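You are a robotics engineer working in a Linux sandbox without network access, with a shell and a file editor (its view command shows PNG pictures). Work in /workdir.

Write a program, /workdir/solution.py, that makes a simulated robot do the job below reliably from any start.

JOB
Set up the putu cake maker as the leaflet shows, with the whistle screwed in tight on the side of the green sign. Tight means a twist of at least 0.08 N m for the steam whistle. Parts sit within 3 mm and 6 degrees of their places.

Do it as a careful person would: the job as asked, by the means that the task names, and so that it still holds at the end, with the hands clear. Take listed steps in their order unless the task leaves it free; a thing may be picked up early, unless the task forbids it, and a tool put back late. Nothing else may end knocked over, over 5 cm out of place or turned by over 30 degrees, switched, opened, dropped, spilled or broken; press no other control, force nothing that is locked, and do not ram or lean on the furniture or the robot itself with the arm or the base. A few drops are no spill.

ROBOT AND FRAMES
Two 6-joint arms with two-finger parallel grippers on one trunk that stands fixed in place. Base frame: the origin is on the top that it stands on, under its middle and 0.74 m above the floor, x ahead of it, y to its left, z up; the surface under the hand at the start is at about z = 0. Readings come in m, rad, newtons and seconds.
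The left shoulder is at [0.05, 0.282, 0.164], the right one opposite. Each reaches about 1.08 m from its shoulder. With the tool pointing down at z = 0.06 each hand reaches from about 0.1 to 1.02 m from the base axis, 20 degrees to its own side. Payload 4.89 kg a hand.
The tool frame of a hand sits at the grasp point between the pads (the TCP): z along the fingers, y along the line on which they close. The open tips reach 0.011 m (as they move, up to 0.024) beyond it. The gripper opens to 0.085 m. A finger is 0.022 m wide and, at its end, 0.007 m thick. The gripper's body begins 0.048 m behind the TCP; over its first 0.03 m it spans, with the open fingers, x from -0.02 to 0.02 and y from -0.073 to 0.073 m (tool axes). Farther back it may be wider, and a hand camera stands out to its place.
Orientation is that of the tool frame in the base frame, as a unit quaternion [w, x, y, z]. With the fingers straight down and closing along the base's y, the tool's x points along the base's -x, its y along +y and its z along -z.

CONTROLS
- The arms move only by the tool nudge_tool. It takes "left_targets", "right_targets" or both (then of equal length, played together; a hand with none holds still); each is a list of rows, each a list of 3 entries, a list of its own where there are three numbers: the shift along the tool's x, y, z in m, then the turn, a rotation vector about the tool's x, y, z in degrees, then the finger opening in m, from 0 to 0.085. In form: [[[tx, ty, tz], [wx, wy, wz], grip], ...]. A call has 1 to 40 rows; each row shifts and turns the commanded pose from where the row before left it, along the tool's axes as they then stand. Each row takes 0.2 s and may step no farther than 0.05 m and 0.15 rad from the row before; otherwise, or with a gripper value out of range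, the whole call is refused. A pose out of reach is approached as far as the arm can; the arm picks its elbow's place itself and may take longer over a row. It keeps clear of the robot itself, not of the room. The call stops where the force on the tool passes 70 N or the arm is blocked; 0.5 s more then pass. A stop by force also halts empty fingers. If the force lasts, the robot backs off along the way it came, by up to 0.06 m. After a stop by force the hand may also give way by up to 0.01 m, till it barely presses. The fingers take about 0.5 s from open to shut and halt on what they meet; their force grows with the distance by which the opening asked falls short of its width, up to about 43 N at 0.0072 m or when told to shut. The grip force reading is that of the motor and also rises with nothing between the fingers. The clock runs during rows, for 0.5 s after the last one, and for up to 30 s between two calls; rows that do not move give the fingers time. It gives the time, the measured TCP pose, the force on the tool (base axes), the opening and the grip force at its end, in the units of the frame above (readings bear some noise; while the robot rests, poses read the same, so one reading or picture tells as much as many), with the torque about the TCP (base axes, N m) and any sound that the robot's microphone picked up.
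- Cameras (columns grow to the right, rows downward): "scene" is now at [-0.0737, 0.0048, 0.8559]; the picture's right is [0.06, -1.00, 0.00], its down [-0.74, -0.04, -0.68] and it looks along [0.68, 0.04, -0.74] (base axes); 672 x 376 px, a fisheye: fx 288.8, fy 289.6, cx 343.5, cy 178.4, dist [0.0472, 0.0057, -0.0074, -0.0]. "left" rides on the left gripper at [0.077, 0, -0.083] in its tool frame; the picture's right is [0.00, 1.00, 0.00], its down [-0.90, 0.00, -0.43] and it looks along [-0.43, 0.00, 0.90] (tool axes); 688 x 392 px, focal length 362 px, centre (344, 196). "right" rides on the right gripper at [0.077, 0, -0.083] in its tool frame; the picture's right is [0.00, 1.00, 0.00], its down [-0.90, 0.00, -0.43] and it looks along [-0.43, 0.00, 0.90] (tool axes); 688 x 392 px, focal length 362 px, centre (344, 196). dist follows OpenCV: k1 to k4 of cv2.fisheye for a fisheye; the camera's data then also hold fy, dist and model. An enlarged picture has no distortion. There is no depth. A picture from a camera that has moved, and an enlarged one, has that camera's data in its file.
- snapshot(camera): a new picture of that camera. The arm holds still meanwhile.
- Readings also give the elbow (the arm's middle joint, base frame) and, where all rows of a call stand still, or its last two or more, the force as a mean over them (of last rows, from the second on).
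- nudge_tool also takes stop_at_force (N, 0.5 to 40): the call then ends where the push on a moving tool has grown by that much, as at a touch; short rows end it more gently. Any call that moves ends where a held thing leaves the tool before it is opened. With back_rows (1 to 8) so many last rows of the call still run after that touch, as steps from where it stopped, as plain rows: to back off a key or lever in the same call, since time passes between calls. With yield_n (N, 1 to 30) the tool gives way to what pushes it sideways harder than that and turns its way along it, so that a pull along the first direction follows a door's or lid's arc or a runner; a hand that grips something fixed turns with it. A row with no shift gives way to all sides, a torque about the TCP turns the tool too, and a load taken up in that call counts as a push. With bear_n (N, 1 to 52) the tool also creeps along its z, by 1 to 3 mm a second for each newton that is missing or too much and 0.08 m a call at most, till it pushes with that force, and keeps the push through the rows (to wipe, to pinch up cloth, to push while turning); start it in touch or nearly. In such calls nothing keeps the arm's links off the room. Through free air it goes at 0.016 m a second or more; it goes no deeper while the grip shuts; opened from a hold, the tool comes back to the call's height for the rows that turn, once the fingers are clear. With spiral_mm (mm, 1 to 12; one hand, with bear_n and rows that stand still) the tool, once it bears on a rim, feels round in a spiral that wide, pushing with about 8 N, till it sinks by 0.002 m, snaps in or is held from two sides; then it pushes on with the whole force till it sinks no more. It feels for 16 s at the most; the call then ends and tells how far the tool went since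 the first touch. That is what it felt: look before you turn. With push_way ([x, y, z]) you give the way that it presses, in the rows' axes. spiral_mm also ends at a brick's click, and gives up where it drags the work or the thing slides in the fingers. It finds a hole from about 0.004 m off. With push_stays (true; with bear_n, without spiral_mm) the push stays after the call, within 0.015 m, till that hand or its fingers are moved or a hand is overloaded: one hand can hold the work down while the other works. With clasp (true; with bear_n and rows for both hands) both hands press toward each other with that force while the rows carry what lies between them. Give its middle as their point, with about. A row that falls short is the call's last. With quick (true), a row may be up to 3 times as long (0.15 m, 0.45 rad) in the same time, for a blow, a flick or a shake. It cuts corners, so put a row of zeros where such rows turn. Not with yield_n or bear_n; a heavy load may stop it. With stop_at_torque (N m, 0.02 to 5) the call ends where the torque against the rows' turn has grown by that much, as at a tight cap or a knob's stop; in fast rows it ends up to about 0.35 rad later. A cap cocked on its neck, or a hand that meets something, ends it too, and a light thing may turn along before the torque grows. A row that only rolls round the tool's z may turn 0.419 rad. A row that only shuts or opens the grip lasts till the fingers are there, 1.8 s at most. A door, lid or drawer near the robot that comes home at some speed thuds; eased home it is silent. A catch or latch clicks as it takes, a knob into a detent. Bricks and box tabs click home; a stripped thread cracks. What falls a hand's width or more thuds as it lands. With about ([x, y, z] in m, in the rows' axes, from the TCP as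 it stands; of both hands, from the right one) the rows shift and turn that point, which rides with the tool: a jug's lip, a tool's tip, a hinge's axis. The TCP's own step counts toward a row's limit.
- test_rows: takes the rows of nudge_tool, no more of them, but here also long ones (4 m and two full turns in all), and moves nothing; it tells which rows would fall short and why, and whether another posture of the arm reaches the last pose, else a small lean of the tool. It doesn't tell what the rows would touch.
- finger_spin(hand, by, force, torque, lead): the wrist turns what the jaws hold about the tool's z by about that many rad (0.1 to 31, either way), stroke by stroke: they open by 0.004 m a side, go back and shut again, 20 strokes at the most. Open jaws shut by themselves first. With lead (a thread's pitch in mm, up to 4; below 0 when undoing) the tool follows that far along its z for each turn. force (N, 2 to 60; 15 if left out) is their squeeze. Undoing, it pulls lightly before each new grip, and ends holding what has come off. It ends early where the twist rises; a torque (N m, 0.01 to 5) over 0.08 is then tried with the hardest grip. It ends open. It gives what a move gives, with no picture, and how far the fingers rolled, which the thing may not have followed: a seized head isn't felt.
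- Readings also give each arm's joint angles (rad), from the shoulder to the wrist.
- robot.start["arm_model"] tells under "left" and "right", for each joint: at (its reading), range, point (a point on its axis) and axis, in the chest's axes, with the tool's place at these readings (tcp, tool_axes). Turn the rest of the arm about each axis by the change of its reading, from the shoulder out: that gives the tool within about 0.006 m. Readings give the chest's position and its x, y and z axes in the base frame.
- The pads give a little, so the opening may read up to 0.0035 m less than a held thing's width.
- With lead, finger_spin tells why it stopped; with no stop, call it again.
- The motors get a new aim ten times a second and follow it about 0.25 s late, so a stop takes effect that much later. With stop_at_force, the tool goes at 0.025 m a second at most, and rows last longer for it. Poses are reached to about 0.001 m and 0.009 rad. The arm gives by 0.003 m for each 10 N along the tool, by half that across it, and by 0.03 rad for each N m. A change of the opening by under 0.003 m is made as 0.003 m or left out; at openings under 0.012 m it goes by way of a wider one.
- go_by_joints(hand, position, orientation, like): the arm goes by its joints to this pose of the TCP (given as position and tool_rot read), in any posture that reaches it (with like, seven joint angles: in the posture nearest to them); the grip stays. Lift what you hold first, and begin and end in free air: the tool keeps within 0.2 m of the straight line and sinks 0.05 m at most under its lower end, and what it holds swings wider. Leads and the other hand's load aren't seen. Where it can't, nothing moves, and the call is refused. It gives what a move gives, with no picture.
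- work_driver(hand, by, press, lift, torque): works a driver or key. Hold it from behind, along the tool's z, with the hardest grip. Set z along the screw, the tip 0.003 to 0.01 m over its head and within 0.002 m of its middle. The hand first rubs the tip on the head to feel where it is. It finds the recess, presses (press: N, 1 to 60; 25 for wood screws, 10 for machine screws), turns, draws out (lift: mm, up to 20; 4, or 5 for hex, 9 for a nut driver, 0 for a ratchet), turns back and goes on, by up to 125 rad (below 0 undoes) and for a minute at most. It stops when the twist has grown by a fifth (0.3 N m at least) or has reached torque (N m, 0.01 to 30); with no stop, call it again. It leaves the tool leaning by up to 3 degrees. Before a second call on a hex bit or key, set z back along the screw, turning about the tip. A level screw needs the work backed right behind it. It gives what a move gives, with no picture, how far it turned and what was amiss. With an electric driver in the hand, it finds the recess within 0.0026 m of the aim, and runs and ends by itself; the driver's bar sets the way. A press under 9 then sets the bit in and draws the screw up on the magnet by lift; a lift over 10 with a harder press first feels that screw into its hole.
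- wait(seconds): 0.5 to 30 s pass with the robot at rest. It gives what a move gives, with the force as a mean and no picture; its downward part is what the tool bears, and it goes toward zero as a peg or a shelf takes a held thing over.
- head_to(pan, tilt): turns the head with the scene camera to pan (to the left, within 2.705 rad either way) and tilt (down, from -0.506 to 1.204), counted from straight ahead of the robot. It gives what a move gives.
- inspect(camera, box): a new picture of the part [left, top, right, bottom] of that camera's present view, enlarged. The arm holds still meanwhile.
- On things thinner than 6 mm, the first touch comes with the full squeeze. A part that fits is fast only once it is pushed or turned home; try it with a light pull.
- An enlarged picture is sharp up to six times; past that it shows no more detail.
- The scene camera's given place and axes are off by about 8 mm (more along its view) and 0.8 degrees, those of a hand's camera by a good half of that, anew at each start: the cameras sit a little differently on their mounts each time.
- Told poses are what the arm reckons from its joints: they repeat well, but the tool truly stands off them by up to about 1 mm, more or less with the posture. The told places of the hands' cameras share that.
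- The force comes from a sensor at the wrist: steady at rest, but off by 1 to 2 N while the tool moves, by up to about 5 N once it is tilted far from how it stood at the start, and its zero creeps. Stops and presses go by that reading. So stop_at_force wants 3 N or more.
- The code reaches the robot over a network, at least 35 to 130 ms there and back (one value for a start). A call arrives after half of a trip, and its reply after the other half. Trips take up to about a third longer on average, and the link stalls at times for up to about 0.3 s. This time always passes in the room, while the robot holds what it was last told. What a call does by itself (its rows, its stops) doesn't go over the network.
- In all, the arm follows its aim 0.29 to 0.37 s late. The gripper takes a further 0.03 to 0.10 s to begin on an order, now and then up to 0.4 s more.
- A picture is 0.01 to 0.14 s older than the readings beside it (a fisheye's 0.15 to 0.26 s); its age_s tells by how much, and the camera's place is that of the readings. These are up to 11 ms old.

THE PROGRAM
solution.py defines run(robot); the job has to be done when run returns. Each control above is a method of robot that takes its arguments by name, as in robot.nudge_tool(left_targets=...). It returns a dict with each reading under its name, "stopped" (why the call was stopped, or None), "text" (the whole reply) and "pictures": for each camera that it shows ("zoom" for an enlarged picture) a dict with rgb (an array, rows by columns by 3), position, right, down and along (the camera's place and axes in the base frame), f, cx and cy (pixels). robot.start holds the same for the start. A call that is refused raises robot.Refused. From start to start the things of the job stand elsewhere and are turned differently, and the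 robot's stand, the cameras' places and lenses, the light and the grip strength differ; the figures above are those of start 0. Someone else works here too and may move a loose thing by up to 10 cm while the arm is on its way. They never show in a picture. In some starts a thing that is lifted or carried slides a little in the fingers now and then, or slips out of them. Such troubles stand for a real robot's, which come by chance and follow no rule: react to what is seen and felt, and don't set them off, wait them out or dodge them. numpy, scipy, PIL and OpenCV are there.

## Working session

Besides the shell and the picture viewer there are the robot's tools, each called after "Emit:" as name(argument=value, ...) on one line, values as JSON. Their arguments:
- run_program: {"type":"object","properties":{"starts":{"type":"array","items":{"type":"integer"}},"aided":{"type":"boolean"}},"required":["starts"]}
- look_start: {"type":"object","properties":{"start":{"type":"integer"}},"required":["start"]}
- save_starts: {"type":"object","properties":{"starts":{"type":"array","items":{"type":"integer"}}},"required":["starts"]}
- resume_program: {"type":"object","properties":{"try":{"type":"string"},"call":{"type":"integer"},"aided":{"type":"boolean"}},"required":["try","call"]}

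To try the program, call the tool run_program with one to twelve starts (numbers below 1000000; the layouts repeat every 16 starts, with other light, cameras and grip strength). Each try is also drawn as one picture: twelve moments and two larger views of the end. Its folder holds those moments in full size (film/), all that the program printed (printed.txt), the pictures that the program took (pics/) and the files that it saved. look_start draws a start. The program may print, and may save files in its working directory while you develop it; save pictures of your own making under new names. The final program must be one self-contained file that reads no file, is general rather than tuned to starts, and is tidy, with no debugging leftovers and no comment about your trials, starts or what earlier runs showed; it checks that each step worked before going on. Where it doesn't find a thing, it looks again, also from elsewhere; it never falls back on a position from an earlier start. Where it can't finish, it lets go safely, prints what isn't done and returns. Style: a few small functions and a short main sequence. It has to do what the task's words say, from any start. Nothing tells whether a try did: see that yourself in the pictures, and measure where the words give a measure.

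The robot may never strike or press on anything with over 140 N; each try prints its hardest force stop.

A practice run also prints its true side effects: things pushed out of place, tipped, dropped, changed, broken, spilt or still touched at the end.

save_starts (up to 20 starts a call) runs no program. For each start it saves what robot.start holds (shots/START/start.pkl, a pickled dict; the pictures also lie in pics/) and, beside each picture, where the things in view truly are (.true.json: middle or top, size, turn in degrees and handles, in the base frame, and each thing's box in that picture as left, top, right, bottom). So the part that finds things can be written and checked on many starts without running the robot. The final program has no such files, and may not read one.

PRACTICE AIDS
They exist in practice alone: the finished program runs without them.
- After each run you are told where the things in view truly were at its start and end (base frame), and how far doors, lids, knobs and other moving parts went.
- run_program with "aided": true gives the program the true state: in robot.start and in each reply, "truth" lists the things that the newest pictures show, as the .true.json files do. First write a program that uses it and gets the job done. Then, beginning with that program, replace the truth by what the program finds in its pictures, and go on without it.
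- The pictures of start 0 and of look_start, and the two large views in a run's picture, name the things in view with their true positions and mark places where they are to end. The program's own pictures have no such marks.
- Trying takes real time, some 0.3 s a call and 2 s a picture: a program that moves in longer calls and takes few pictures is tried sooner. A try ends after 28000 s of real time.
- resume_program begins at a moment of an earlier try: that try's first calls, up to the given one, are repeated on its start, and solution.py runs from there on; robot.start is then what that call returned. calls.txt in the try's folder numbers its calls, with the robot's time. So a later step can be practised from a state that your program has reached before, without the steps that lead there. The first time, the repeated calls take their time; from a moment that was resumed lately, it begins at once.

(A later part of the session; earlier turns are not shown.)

```bash
cd /workdir && cat src/d_arm.py && ls runs/036_start215 runs/036_start215/pics && cat runs/036_start215/printed.txt
```

```text
# ---------------------------------------------------------------- arms

DOWN, OPEN, SHOULDER = pose(turn=np.pi * Y), 0.085, 0.138


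class Arm:
    """One arm: its readings, its links, its moves and its camera."""

    def __init__(self, robot, side):
        self.robot, self.side, self.sign = robot, side, 1 if side == "left" else -1
        self.base = np.add(robot.start["arm_model"][side]["point"][0], robot.start["chest position"])
        self.home = pose((0.36, 0.286 * self.sign, 0.58), 15 * DEG * Y) @ DOWN
        self.opening, self.load, self.grip = OPEN, None, 0
        self.read(robot.start)
        told = robot.start["pictures"][side]
        camera = pose(told["position"], turn_of(np.c_[told["right"], told["down"], told["along"]]))
        self.mount = inverse(self.tool) @ camera

    def read(self, reply):
        w, *xyz = reply[f"{self.side}_tool_rot"]
        self.tool = pose(reply[f"{self.side}_position"], Rotation.from_quat([*xyz, w]).as_rotvec())
        self.width = reply[f"{self.side}_grip_width"]
        return reply["stopped"]

    @property
    def held(self):
        return Thing(self.load.shape, self.tool @ self.load.pose)

    def posture(self, tool):
        """The links and the wrist's roll for this pose of the tool; no links if it is out of reach."""
        along = tool[:3, 2]
        wrist = tool[:3, 3] - 0.242 * along
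        out = (wrist - self.base)[:2]
        left = level(heading(out) + self.sign * np.arcsin(0.134 / max(norm(out), 0.134)) + np.pi / 2)
        inward, link = -self.sign * left, unit(np.cross(along, left))
        bend = wrist - 0.1 * link
        span = bend - 0.134 * inward - self.base
        roll = np.arctan2(tool[:3, 1] @ link, -tool[:3, 0] @ link)
        if norm(out) < 0.17 or not 0.2 < norm(span) < 0.805:
            return None, roll
        first = (0.425 ** 2 - 0.392 ** 2 + span @ span) / (2 * norm(span))
        elbow = self.base + first * unit(span) + np.sqrt(0.425 ** 2 - first ** 2) * unit(np.cross(span, left))
        shoulder = self.base + SHOULDER * inward
        return Rods((self.base - 0.08 * Z, self.base, 0.07), (self.base, shoulder, 0.06),
                    (shoulder, elbow + SHOULDER * inward, 0.08), (elbow + SHOULDER * inward, elbow, 0.07),
                    (elbow, self.base + span, 0.055), (self.base + span, bend, 0.053), (bend, wrist, 0.053),
                    (wrist, wrist + 0.08 * along, 0.05)), roll

    def burden(self, tool, opening, load=None):
        """The hand and its load, with the tool at this pose."""
        return [Thing(hand(round(opening, 3)), tool)] + ([Thing(load.shape, tool @ load.pose)] if load else [])

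    def body(self, tool, margin=0):
        """The hand, its load and the links, with the tool at this pose."""
        things, links = self.burden(tool, self.width, self.load), self.posture(tool)[0]
        if links:
            links.radii += margin
            things.append(Thing(Shape("arm", [links]), pose()))
        return things

    def strain(self, tool):
        """How far the tool is out of the range where the arm works with ease."""
        wrist = tool[..., :2, 3] - 0.242 * tool[..., :2, 2]
        return 3 * np.maximum(np.abs(norm(wrist - self.base[:2], axis=-1) - 0.42) - 0.08, 0)

    def stance(self, tool):
        """The tool's place, lean and yaw, with the yaw counted the way round that the wrist can go."""
        tilt, bearing = lean(-Z, tool[:3, 2]), heading(tool[:3, 3] - 0.242 * tool[:3, 2] - self.base)
        yaw, guess = heading(-(pose(turn=-tilt) @ tool)[:3, 0]), bearing - self.posture(tool)[1]
        return np.r_[tool[:3, 3], tilt, guess + (yaw - guess + np.pi) % (2 * np.pi) - np.pi]

    def glide(self, *poses, step=0.04):
        """Poses at short steps along straight lines, from just after the first of these to the last."""
        stances, path = [self.stance(T) for T in poses], []
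        for a, b in zip(stances, stances[1:]):
            change = b - a
            count = int(max(norm(change[:3]) / step, (norm(change[3:6]) + abs(change[6])) / 0.13)) + 1
            path += [pose(s[:3], s[3:6]) @ pose(turn=s[6] * Z) @ DOWN for s in np.linspace(a, b, count + 1)[1:]]
        return path

    def rows(self, path):
        steps = [inverse(a) @ b for a, b in zip([self.tool] + path, path)]
        return [[step[:3, 3].tolist(), (turn_of(step) / DEG).tolist(), float(self.opening)] for step in steps]

    def reaches(self, path):
        sparse = path[::-1][::len(path) // 40 + 1][::-1]
        try:
            reply = self.robot.test_rows(**{f"{self.side}_targets": self.rows(sparse)})
        except self.robot.Refused:
            return False
        return "every row is in reach" in reply["text"]

    def nudge(self, rows, **options):
        return self.read(self.robot.nudge_tool(**{f"{self.side}_targets": rows}, **options))

    def follow(self, path):
        """Runs along the path and comes to rest."""
        rows = self.rows(path + path[-1:])
        for first in range(0, len(rows), 40):
            if stopped := self.nudge(rows[first:first + 40]):
                raise Trouble(f"the {self.side} arm was stopped: {stopped}")

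    def move(self, goal, step=0.04):
        self.follow(self.glide(self.tool, goal, step=step))

    def feel(self, goal, step, force):
        """Moves to the goal, but stops at a touch. Returns why it stopped, if it did."""
        return self.nudge(self.rows(self.glide(self.tool, goal, step=step)), stop_at_force=force)

    def wiggle(self, way):
        """Presses lightly this way and feels round till the load sinks."""
        self.nudge(self.rows([self.tool]), bear_n=8, spiral_mm=3, push_way=(way @ self.tool[:3, :3]).tolist())

    def spin(self):
        """Gives what is between the fingers one turn inward. Returns whether it has come tight."""
        reply = self.robot.finger_spin(hand=self.side, by=2 * np.pi, force=20, torque=0.13, lead=1.5)
        return "torque asked for" in (self.read(reply) or "")

    def set_fingers(self, opening):
        self.opening = min(max(opening, 0), OPEN)
        self.nudge([[[0, 0, 0], [0, 0, 0], float(self.opening)]] * 2)

    def picture(self, about=None, size=None):
        """What the camera sees: all of it, or enlarged to show this much around a point."""
        camera = self.tool @ self.mount
        if about is None:
            taken = self.robot.snapshot(camera=self.side)["pictures"][self.side]
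        else:
            x, y, z = carried(inverse(camera), about)
            frame = np.array([688, 392])
            half = frame / 2 * np.clip(362 * size / z / frame[1], 1 / 6, 1)
            middle = np.clip(frame / 2 + 362 * np.array([x, y]) / z, half, frame - half)
            corners = np.r_[middle - half, middle + half].round().astype(int).tolist()
            taken = self.robot.inspect(camera=self.side, box=corners)["pictures"]["zoom"]
        whole, *rest = self.body(self.tool)
        covers = [Thing(Shape("fingers", whole.shape.solids[:6]), self.tool)] + rest
        return View(taken["rgb"], camera, taken["f"], (taken["cx"] - 0.5, taken["cy"] - 0.5), covers)

    def calibrate(self):
        """Finds where the camera truly sits on its mount, from how it sees the finger pads."""
        self.set_fingers(0.045)
        view = self.picture(carried(self.tool, 12 * MM * Z), 0.075)
        view.covers = []
        across = np.arange(-14, 14, 0.8)
        shifts = grid(across, across, np.arange(-24, 24, 2)) * MM @ view.camera[:3, :3].T
        seen = search([view], [Thing(pads(self.width), self.tool)], shifts, 0.8 * MM, 12 * MM, 0.01, 6)
        self.set_fingers(OPEN)
        if seen.score < 0.6:
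            raise Trouble(f"the {self.side} finger pads don't show clearly")
        self.mount = inverse(seen.pose) @ view.camera
runs/036_start215:
calls.txt
film
film.png
pics
printed.txt
solution.py

runs/036_start215/pics:
000_left.json
000_left.png
000_right.json
000_right.png
000_scene.json
000_scene.png
008_zoom.json
008_zoom.png
015_zoom.json
015_zoom.png
027_zoom.json
027_zoom.png
034_zoom.json
034_zoom.png
046_zoom.json
046_zoom.png
053_zoom.json
053_zoom.png
065_zoom.json
065_zoom.png
072_zoom.json
072_zoom.png
084_zoom.json
084_zoom.png
091_zoom.json
091_zoom.png
103_zoom.json
103_zoom.png
110_zoom.json
110_zoom.png
122_zoom.json
122_zoom.png
129_zoom.json
129_zoom.png
140_zoom.json
140_zoom.png
147_zoom.json
147_zoom.png
Mishap: the right finger pads don't show clearly.
Mishap: the right finger pads don't show clearly.
Mishap: the right finger pads don't show clearly.
Mishap: the right finger pads don't show clearly.
Mishap: the right finger pads don't show clearly.
Mishap: the right finger pads don't show clearly.
Mishap: the right finger pads don't show clearly.
Mishap: the right finger pads don't show clearly.
Not done, since the right finger pads don't show clearly. Still to be fitted: lid, whistle, nozzle, nozzle, nozzle, nozzle, strainer, strainer, strainer, strainer, mould, mould, mould, mould.
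```

```bash
cd /workdir && cat src/i_job.py src/y_run.py && cat mont.py
```

```text
# ---------------------------------------------------------------- the job

def candidates(bench, seat):
    """The loose parts for this seat, with those on the maker first. Looks for more if there are none."""
    for side, spot in product((Z, ASLANT), [seat.poses[0][:3, 3], *SPOTS]):
        if parts := bench.all(seat.shape):
            return sorted(parts, key=lambda part: (-min(part.score, FOUND), bench.maker.distance(part.middle) > 0.04,
                                                   part.axis[2] < 0.9, norm(seat.offset(part))))
        with suppress(Trouble):
            scan(bench, spot, side)
    raise Defeat(f"a {seat.shape.name} is nowhere in sight")


def fetch(bench, seat):
    """Picks up a part for the seat, or else a neighbour that is in the fingers' way. Returns the arm."""
    for part in (parts := candidates(bench, seat)):
        if arm := grip(bench, part, seat):
            return lift(bench, arm, part)
        view = bench.picture(bench.face(part.middle, 0.25), part.middle, 2 * part.shape.radius + 0.07)
        if not recheck(bench, view, part) and part.shape in PARTS:
            bench.things.remove(part)
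    for other in bench.all(*PARTS):
        if other not in parts and any(between(other, part) < 0.02 for part in bench.all(seat.shape)):
            if arm := grip(bench, other, next(resting_places(bench, other))):
                return lift(bench, arm, other)
    raise Trouble(f"there is no way to grip a {seat.shape.name}")


def set_down(bench, arm):
    """Puts the load on a free place of the board."""
    if not any(put(bench, arm, rest) for rest in resting_places(bench, arm.held)):
        raise Trouble(f"there is no place for the {arm.load.shape.name}")


def seated(bench, seat):
    """The part that sits in the seat already. It is looked for if one was left there or may have fallen in."""
    there = [part for part in bench.all(seat.shape) if norm(seat.offset(part)) < 0.025]
    if not there and seat.shape in PARTS and (bench.mishaps or not bench.all(seat.shape)):
        there = [Thing(seat.shape, seat.poses[0])]
        bench.things += there
    for part in there:
        if sits(bench, bench.face(part.middle, 0.25, ASLANT), part, seat):
            return part
        if part.shape in PARTS and not part.credible:
            bench.things.remove(part)
    return None


def bring(bench, seat):
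    """Brings a part to the seat, by way of the board if need be, and sees that it sits there. Returns the part."""
    if seat.shape is LID and all(norm(seat.offset(lid)) > 0.1 for lid in bench.all(LID)):
        measure(bench, seat.on)
    for _ in range(6):
        arm = bench.holder() or fetch(bench, seat)
        if arm.load.shape is seat.shape and (part := put(bench, arm, seat)):
            if sits(bench, arm, part, seat):
                return part
            raise Trouble(f"the {seat.shape.name} doesn't sit")
        set_down(bench, arm)
    raise Trouble(f"no arm gets the {seat.shape.name} to its place")


def fill(bench, seat):
    """Fits a part in the seat. From then on it counts as a piece of the maker."""
    part = seated(bench, seat)
    blocked = any(norm(seat.offset(other)) < 0.025 for other in bench.all(seat.shape))
    if bench.holder() and (blocked or bench.mishaps % 3 == 2):
        set_down(bench, bench.holder())
    part = part or bring(bench, seat)
    if seat.shape is WHISTLE:
        screw_in(bench, part, seat)
    if seat.shape is LID:
        bench.maker.pose = part.pose
    bench.things.remove(part)
    bench.set_filled(bench.filled + [seat] * (seat.shape is not LID))


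def make_room(bench):
    """If the boiler stands near a shoulder or on the board's edge, drags it clear."""
    boiler, seat = bench.maker, roomy_place(bench, bench.maker)
    if norm(seat.poses[0][:2, 3] - boiler.pose[:2, 3]) > 7 * MM and (arm := grip(bench, boiler, seat)):
        hold = inverse(arm.tool) @ boiler.pose
        stopped = arm.feel(seat.poses[0] @ inverse(hold), 0.008, 20)
        boiler.pose = arm.tool @ hold
        let_go(arm, 0.02)
        if stopped:
            raise Trouble("the boiler doesn't slide")
        measure(bench, boiler)


def recover(bench):
    """Frees the arm that was at work and looks where things are now."""
    arm = max(bench.arms, key=lambda arm: apart(arm.tool, arm.home)[0])
    spot = carried(arm.tool, 0.05 * Z) * [1, 1, 0]
    arm.move(shifted(arm.tool, 0.04 * Z), 0.015)
    if arm.load and arm.width < arm.grip - 5 * MM:
        bench.things += [Thing(LID, pose(spot + 0.024 * Z))] * (arm.load.shape is LID)
        arm.load = None
    arm.set_fingers(0 if arm.load else OPEN)
    if bench.maker:
        look_again(bench, spot)


def persist(bench, step, *arguments):
    """Takes a step, and after each mishap looks round and takes it again."""
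    bench.dead_ends = []
    for bench.mishaps in range(8):
        try:
            return step(bench, *arguments)
        except bench.troubles as trouble:
            print(f"Mishap: {(reason := trouble)}.")
            with suppress(*bench.troubles):
                recover(bench)
    raise Defeat(reason)


def get_ready(bench):
    """Raises the arms and calibrates their cameras, against another background if need be."""
    for arm in bench.arms:
        arm.move(shifted(arm.tool, (arm.home[2, 3] - 0.08 - arm.tool[2, 3]) * Z))
    for arm in bench.arms:
        bench.travel(arm, arm.home)
        arm.move(arm.home @ pose(turn=0.3 * np.sin(2 * bench.mishaps) * Z))
        arm.calibrate()


def set_up(bench):
    with suppress(Defeat):
        persist(bench, make_room)
    persist(bench, turn_to_sign)
    persist(bench, fill, Seat(LID, 3 * MM * Z, 10 * MM, 4.5 * MM, bench.maker, spins(1)))
    seats = seats_on(bench.maker)
    for seat in seats:
        persist(bench, fill, seat)
    for seat in seats[-4:]:
        bench.set_filled([other for other in seats if other is not seat])
        persist(bench, fill, seat)


def withdraw(bench, arm):
    """Empties the hand, on a free place or else on what lies below it, and parks the arm."""
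    with suppress(*bench.troubles):
        if arm.load:
            set_down(bench, arm)
    with suppress(*bench.troubles):
        if arm.load:
            arm.feel(shifted(arm.tool, -arm.tool[2, 3] * Z), 0.025, 4)
            let_go(arm, arm.grip + ROOM)
        bench.park(arm)


def undone(bench):
    """The names of the parts that aren't in their places."""
    names = [LID.name] * (not bench.maker or bench.maker.shape is BOILER)
    for shape, count in zip(PARTS, (1, 4, 4, 4)):
        names += [shape.name] * (count - sum(seat.shape is shape for seat in bench.filled))
    return names


def run(robot):
    bench = Bench(robot)
    try:
        persist(bench, get_ready)
        persist(bench, survey)
        set_up(bench)
        print("The putu cake maker is set up.")
    except Exception as reason:
        print(f"Not done, since {reason}. Still to be fitted: {', '.join(undone(bench))}.")
    for arm in sorted(bench.arms, key=lambda arm: not arm.load):
        withdraw(bench, arm)
import sys, cv2, numpy as np
def mont(out, files, cols, scale=1.0, rot=False):
    ims=[cv2.imread(f) if isinstance(f,str) else f for f in files]
    if rot: ims=[cv2.rotate(i,cv2.ROTATE_180) for i in ims]
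    ims=[cv2.resize(i,None,fx=scale,fy=scale,interpolation=cv2.INTER_AREA if scale<1 else cv2.INTER_CUBIC) for i in ims]
    h=max(i.shape[0] for i in ims); w=max(i.shape[1] for i in ims)
    rows=(len(ims)+cols-1)//cols
    M=np.zeros((rows*h,cols*w,3),np.uint8)
    for k,i in enumerate(ims):
        M[k//cols*h:k//cols*h+i.shape[0],k%cols*w:k%cols*w+i.shape[1]]=i
        if isinstance(files[k],str):
            cv2.putText(M,'/'.join(files[k].split('/')[-3::2]),(k%cols*w+3,k//cols*h+12),0,0.4,(0,255,255),1)
    cv2.imwrite(out,M)
if __name__=='__main__':
    mont(sys.argv[1], sys.argv[4:], int(sys.argv[2]), float(sys.argv[3]))
```

```bash
cd /workdir && python mont.py v/a.png 2 0.9 runs/036_start215/pics/008_zoom.png runs/036_start215/pics/015_zoom.png runs/036_start215/pics/034_zoom.png runs/036_start215/pics/053_zoom.png runs/036_start216/pics/008_zoom.png runs/036_start216/pics/015_zoom.png; cat runs/036_start215/pics/015_zoom.json; cat src/c_view.py; grep -n "def pads" -A22 src/b_shapes.py
```

```text
{"position": [0.3075, -0.2869, 0.6806], "right": [-0.0061, 1.0, 0.0041], "down": [0.9843, 0.0054, 0.1764], "along": [0.1764, 0.005, -0.9843], "f": 621.2, "cx": 343.1, "cy": 55.7, "age_s": 0.041}

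# ---------------------------------------------------------------- pictures

def sample(image, pixels):
    """The image's values between its pixels; zero outside of it."""
    at = np.ascontiguousarray(pixels, np.float32).reshape(len(pixels), -1, 2)
    return cv2.remap(image, at, None, cv2.INTER_LINEAR).reshape(pixels.shape[:-1] + image.shape[2:])


def edginess(slopes, across):
    """How steeply the colours change in this direction, and how much that is like an edge (0 to 1)."""
    (xx, xy, yy), (nx, ny) = np.moveaxis(slopes, -1, 0), np.moveaxis(across, -1, 0)
    steep, faint = np.maximum(xx * nx * nx + 2 * xy * nx * ny + yy * ny * ny, 0), 3.0
    return np.sqrt(steep), np.maximum(4 * steep - 3 * (xx + yy), 0) / (xx + yy + faint ** 2)


class View:
    """A picture, the pose of the camera that took it, and the things that may stand in its way."""
    BEARINGS = np.arange(12) * np.pi / 12

    def __init__(self, rgb, camera, f, centre, covers=(), known=()):
        self.rgb, self.camera, self.f, self.centre = rgb, camera, f, np.array(centre)
        self.eye, self.size, self.covers, self.known = camera[:3, 3], np.array(rgb.shape[1::-1]), list(covers), known
        smooth = cv2.GaussianBlur(rgb.astype(np.float32), (0, 0), 0.7)
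        dx, dy = (cv2.Sobel(smooth, -1, *order, scale=1 / 8) for order in ((1, 0), (0, 1)))
        self.warmth = np.log((smooth[..., 0] + 8) / (smooth[..., 2] + 8))
        self.glare = smooth[..., 0] > 248
        self.slopes = np.dstack([(dx * dx).mean(2), (dx * dy).mean(2), (dy * dy).mean(2)])
        for thing in known:
            points, along = thing.outline(self.eye)
            ends = np.stack([self.pixels(points + s * along) for s in (-0.5, 0.5)], 1)[self.shows(points)]
            cv2.polylines(self.slopes, np.int32(ends.round()), False, 0, int(2 + 3 * MM * self.scale(thing.middle)))

    def among(self, things):
        view = copy(self)
        view.covers = self.covers + list(things)
        return view

    def besides(self, things):
        """The view without the edges that these things account for."""
        return View(self.rgb, self.camera, self.f, self.centre, self.covers + things, things)

    def reduced(self, factor):
        factor = min(factor, 1)
        rgb = cv2.resize(self.rgb, None, fx=factor, fy=factor, interpolation=cv2.INTER_AREA)
        return View(rgb, self.camera, self.f * factor, (self.centre + 0.5) * factor - 0.5, self.covers, self.known)

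    def pixels(self, points):
        local = (points - self.eye) @ self.camera[:3, :3]
        return self.centre + self.f * local[..., :2] / np.maximum(local[..., 2:], 1e-3)

    def on_level(self, pixels, height):
        """The points at this height that these pixels show."""
        rays = np.insert((pixels - self.centre) / self.f, 2, 1, -1) @ self.camera[:3, :3].T
        return self.eye + rays * (height - self.eye[2]) / np.minimum(rays[..., 2:], -1e-3)

    def scale(self, point):
        """Pixels per m at this point."""
        return self.f / max((point - self.eye) @ self.camera[:3, 2], 0.05)

    def shows(self, points, but=None):
        at = self.pixels(points)
        shown = ((at > 2) & (at < self.size - 3)).all(1)
        nearer = points + 3 * MM * (self.eye - points) / norm(self.eye - points, axis=1, keepdims=True)
        for cover in self.covers:
            if cover.shape is not but:
                shown[shown] = ~cover.hides(self.eye, nearer[shown])
        return shown

    def colours(self, points):
        return sample(self.rgb, self.pixels(points)).astype(float)

    def across(self, points, along):
        """The direction across each edge, in the picture."""
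        step = self.pixels(points + 0.1 * along) - self.pixels(points)
        return step[:, ::-1] * [-1, 1] / np.maximum(norm(step, axis=1, keepdims=True), 1e-9)

    def outline(self, thing):
        """The points of the thing's outline that show, the directions across it, and how nearly that is enough."""
        points, along = thing.outline(self.eye)
        shown, lengths = self.shows(points), norm(along, axis=1)
        enough = min(lengths[shown].sum() / np.clip(0.4 * lengths.sum(), 0.01, 0.22), 1)
        return points[shown], self.across(points[shown], along[shown]), enough

    def nearest_edges(self, points, across, reach):
        """For each point, how many pixels off the picture's edge lies, and how clear that edge is."""
        steps = np.linspace(-1, 1, 2 * int(min(1.5 * reach + 2, 24)) + 1) * (1.5 * reach + 2)
        at = self.pixels(points)[:, None] + steps[:, None] * across[:, None]
        steep, clear = edginess(sample(self.slopes, at), across[:, None])
        before, here, after = steep[:, :-2], steep[:, 1:-1], steep[:, 2:]
        clear = clear[:, 1:-1] * ((here > before) & (here >= after))
        off = steps[1:-1] + (steps[1] - steps[0]) * np.clip(
            (after - before) / np.maximum(4 * here - 2 * before - 2 * after, 1e-9), -0.5, 0.5)
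        best = np.arange(len(points)), (clear * np.sqrt(here) * np.exp(-(off / reach) ** 2)).argmax(1)
        return off[best], clear[best]

    @cached_property
    def edge_maps(self):
        """For each of the bearings, where edges lie across it."""
        return np.float32([edginess(self.slopes, np.float32(level(a)[:2]))[1] for a in self.BEARINGS])

    @cached_property
    def wide_edge_maps(self):
        wide = np.array([cv2.GaussianBlur(cv2.dilate(m, np.ones((2, 2))), (3, 3), 0) for m in self.edge_maps])
        wide[:, [0, -1]] = wide[:, :, [0, -1]] = 0
        return wide

    def tinted(self, tint):
        """Where the picture has this tint, or is too bright to tell."""
        return np.float32((self.warmth > tint[0]) & (self.warmth < tint[1]) | self.glare)

    def cells(self, points, shifts):
        """The row and the column in which each point lies after each shift."""
        x, y, z = (np.float32(shifts @ axis)[:, None] + np.float32((points - self.eye) @ axis)
                   for axis in self.camera[:3, :3].T)
        z = np.float32(self.f) / np.maximum(z, 0.01)
        u, v = (np.clip(a * z + np.float32(c + 1), 0, int(n) - 1).astype(np.int32)
                for a, c, n in zip((x, y), self.centre, self.size))
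        return v, u

    def matches(self, thing, shifts):
        """Roughly how well the thing's outline and tint fit, for each of these shifts."""
        points, along = thing.outline(self.eye)
        points, along = (a[np.linspace(0, len(a) - 1, 80).astype(int)] for a in (points, along))
        maps = np.round(heading(self.across(points, along)) / self.BEARINGS[1]).astype(int) % len(self.BEARINGS)
        tinted = self.tinted(thing.shape.tint)[self.cells(carried(thing.pose, thing.shape.core[:16]), shifts)]
        return self.wide_edge_maps[(maps, *self.cells(points, shifts))].mean(1) * np.minimum(tinted.mean(1) / 0.6, 1)

    def ground(self, pixels):
        """The points just above the board, or the lid, that these pixels show."""
        points = self.on_level(pixels, 13 * MM)
        for lid in [thing for thing in self.known if LID.solids[0] in thing.shape.solids]:
            above = self.on_level(pixels, lid.pose[2, 3] + MM)
            points = np.where(LID.solids[0].distance(lid.local(above))[:, None] < 10 * MM, above, points)
        return points

    def strange_places(self):
        """Places on the table where strong edges run all ways, as around a small part. The clearest comes first."""
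        columns, lines = (np.arange(1, n, 3) for n in self.size)
        ground = self.ground(grid(columns, lines))
        plain = self.shows(ground, but=BOARD) & (TABLE.distance(ground * [1, 1, 0]) < MM)
        plain = cv2.resize(np.uint8(plain).reshape(len(columns), -1).T, self.size, interpolation=cv2.INTER_NEAREST)
        steep = self.slopes[..., 0] + self.slopes[..., 2]
        strong = np.minimum(steep / 12 ** 2, 1) * cv2.erode(plain, np.ones((7, 7)))
        blur = 12 * MM * self.scale(self.on_level(self.centre, 0))
        near = np.array([cv2.GaussianBlur(m * strong, (0, 0), blur) for m in self.edge_maps])
        mixed = np.sqrt(near * np.roll(near, len(near) // 2, 0)).mean(0)
        peaks = np.argwhere((mixed == cv2.dilate(mixed, np.ones((int(4 * blur),) * 2))) & (mixed > 0.022))
        return self.ground(np.float64(peaks[np.argsort(-mixed[tuple(peaks.T)]), ::-1]))


def rated(views, thing):
    """The thing, scored by the share of its outline that lies on edges, in the direction where that is least.

    It scores less if little of it is in view, or if it has the wrong tint."""
    found, whole, tinted, most = np.zeros(1), 5, [np.zeros(1)], 0
    for view in views:
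        points, across, enough = view.outline(thing)
        core = carried(thing.pose, thing.shape.core)
        if len(points) > 7:
            width = max(1.0, 0.3 * MM * view.scale(thing.middle))
            off, clear = view.nearest_edges(points, across, width)
            weights = np.cos(heading(across)[:, None] - View.BEARINGS) ** 2
            found, whole = found + clear * np.exp(-(off / width) ** 2 / 2) @ weights, whole + weights.sum(0)
            most = max(most, enough)
            tinted.append(sample(view.tinted(thing.shape.tint), view.pixels(core))[view.shows(core)])
    score = np.min(found / whole) * most * min(1, np.concatenate(tinted).mean() / 0.45)
    return Thing(thing.shape, thing.pose, score)


def refine(views, thing, reach, shift, turn, rounds=8):
    """The thing, moved till its outline lies on the pictures' edges.

    Edges are taken from as far as reach at first. The pose is expected to be off by about shift and turn."""
    moved, stiffness = np.zeros(6), 1 / np.square(np.r_[shift * np.ones(3), turn * np.ones(3)])
    for k in range(rounds):
        A, b = np.diag(stiffness), -moved * stiffness
        for view in views:
            points, across, _ = view.outline(thing)
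            if len(points) > 7:
                first = max(reach * view.scale(thing.middle), 1.2)
                width = first * (1.2 / first) ** min(1, k / (rounds - 3))
                off, clear = view.nearest_edges(points, across, width)
                slope = np.stack([((view.pixels(points + 1e-5 * e) - view.pixels(points)) * across).sum(1)
                                  for e in (X, Y, Z)], 1) / 1e-5
                J = np.c_[slope, np.cross(points - thing.middle, slope)]
                weight = clear / (1 + (1.5 * off / width) ** 2) ** 2 / width ** 2
                A, b = A + J.T * weight @ J, b + J.T @ (weight * off)
        step = np.linalg.solve(A, b)
        thing, moved = Thing(thing.shape, shifted(turned(thing.pose, step[3:], thing.middle), step[:3])), moved + step
    return rated(views, thing)


def best(things):
    return max(things, key=lambda thing: thing.score)


def search(views, guesses, shifts, step, shift, turn, tries):
    """The best fit that comes of trying each guess at each of the shifts, which lie a step apart."""
    coarse = [view.reduced(2 / step / view.scale(guesses[0].middle)) for view in views]
    scores = np.array([sum(view.matches(guess, shifts) for view in coarse) for guess in guesses])
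    fits, least = [], 0.6 * scores.max()
    while len(fits) < tries and (not fits or scores.max() > least):
        k, at = np.unravel_index(scores.argmax(), scores.shape)
        scores[k, norm(shifts - shifts[at], axis=1) < 2.5 * step] = 0
        guess = Thing(guesses[k].shape, shifted(guesses[k].pose, shifts[at]))
        fits.append(refine(views, guess, 1.2 * step, shift, turn, 10))
    return best(fits)


def track(views, guesses, shifts, step, shift, turn):
    """The best fit of a thing that is most likely still as first guessed."""
    still, moved = refine(views, guesses[0], step, shift, turn), search(views, guesses, shifts, step, shift, turn, 3)
    return moved if moved.score > still.score + 0.02 else still


def around(reach, step):
    """Level shifts, as far as this."""
    steps = np.arange(-reach, reach + step / 2, step)
    shifts = grid(steps, steps, [0])
    return shifts[norm(shifts, axis=1) < reach + step / 2]


def polish(view, part):
    """The best fit that comes of jogging the part's pose and refining it again."""
    for _ in range(3):
        jogs = [turned(part.pose, s * 9 * DEG * part.pose[:3, k], part.middle) for k in (0, 1) for s in (-1, 1)]
        jogs += [shifted(part.pose, s * 0.02 * (view.eye - part.middle)) for s in (-1, 1)]
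        better = best(refine([view], Thing(part.shape, jog), 2.5 * MM, 5 * MM, 0.2) for jog in jogs)
        if better.score < part.score + 0.02:
            break
        part = better
    return part


def identify(view, place, shapes=PARTS, reach=0.04):
    """The small part that best fits the picture near this place on the ground, however it stands or lies."""
    fits, ray = [], (view.eye - place) / (view.eye - place)[2]
    for shape in shapes:
        turns = [spin @ pose(turn=tilt * DEG * Y) for tilt in TILTS[shape]
                 for spin in spins(1 if tilt % 180 == 0 else 16 if tilt < 80 else 40)]
        guesses = [Thing(shape, turn @ pose(-shape.middle)) for turn in turns]
        guesses = [Thing(shape, shifted(g.pose, place - g.skin[:, 2].min() * ray)) for g in guesses]
        upright, other = (search([view], some, around(reach, 2 * MM), 2 * MM, 5 * MM, 0.2, tries)
                          for some, tries in ((guesses[:1], 2), (guesses[1:], 3)))
        fits.append(other if other.score > upright.score + 0.05 else upright)
    return polish(view, best(fits))
274:def pads(opening):
275-    corners = [(s * x, y, z) for s in (-1, 1) for y in (0, 6.7) for x, z in ((8, 0), (11, -3), (11, -37.4))]
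276-    edges = [[(10.9, y, -36), (10.9, y, -6)] for y in (0, 1.55, 6.65)] + [
277-        [(-10.9, 0, -36), (-10.9, 0, -6)], [(10, 2, -2), (10, 6, -2)], [(10.9, 0.5, -37.4), (10.9, 6, -37.4)],
278-        [(-7, 0, -0.1), (7, 0, -0.1)], [(-9, 0, -37.4), (9, 0, -37.4)], [(-2, 1.55, -37.4), (9, 1.55, -37.4)]]
279-    return Shape("pads", [Block(c, 5) for c in on_fingers(opening, corners)],
280-                 [line(a, b, 1) for a, b in on_fingers(opening, *edges)])
281-
282-
283-@lru_cache(maxsize=None)
284-def hand(opening):
285-    """The gripper and its camera, in the tool frame."""
286-    back = [(x, y, z) for x in (-8, 8) for y, z in ((6, -7), (11, -7), (15, -13), (18, -40), (6, -40))]
287-    links = [(x, y, z) for x in (-20, 20) for y, z in ((1, -39), (17, -37), (32, -47), (32, -60), (1, -60))]
288-    return Shape("hand", pads(opening).solids + [Block(c, 8) for c in on_fingers(opening, back, links)]
289-                 + [Box((-20, 20), (-70, 70), (-100, -48)), Box((-38, 38), (-38, 38), (-150, -78), 20),
290-                    Box((38, 104), (-28, 28), (-130, -72), 15)])
```

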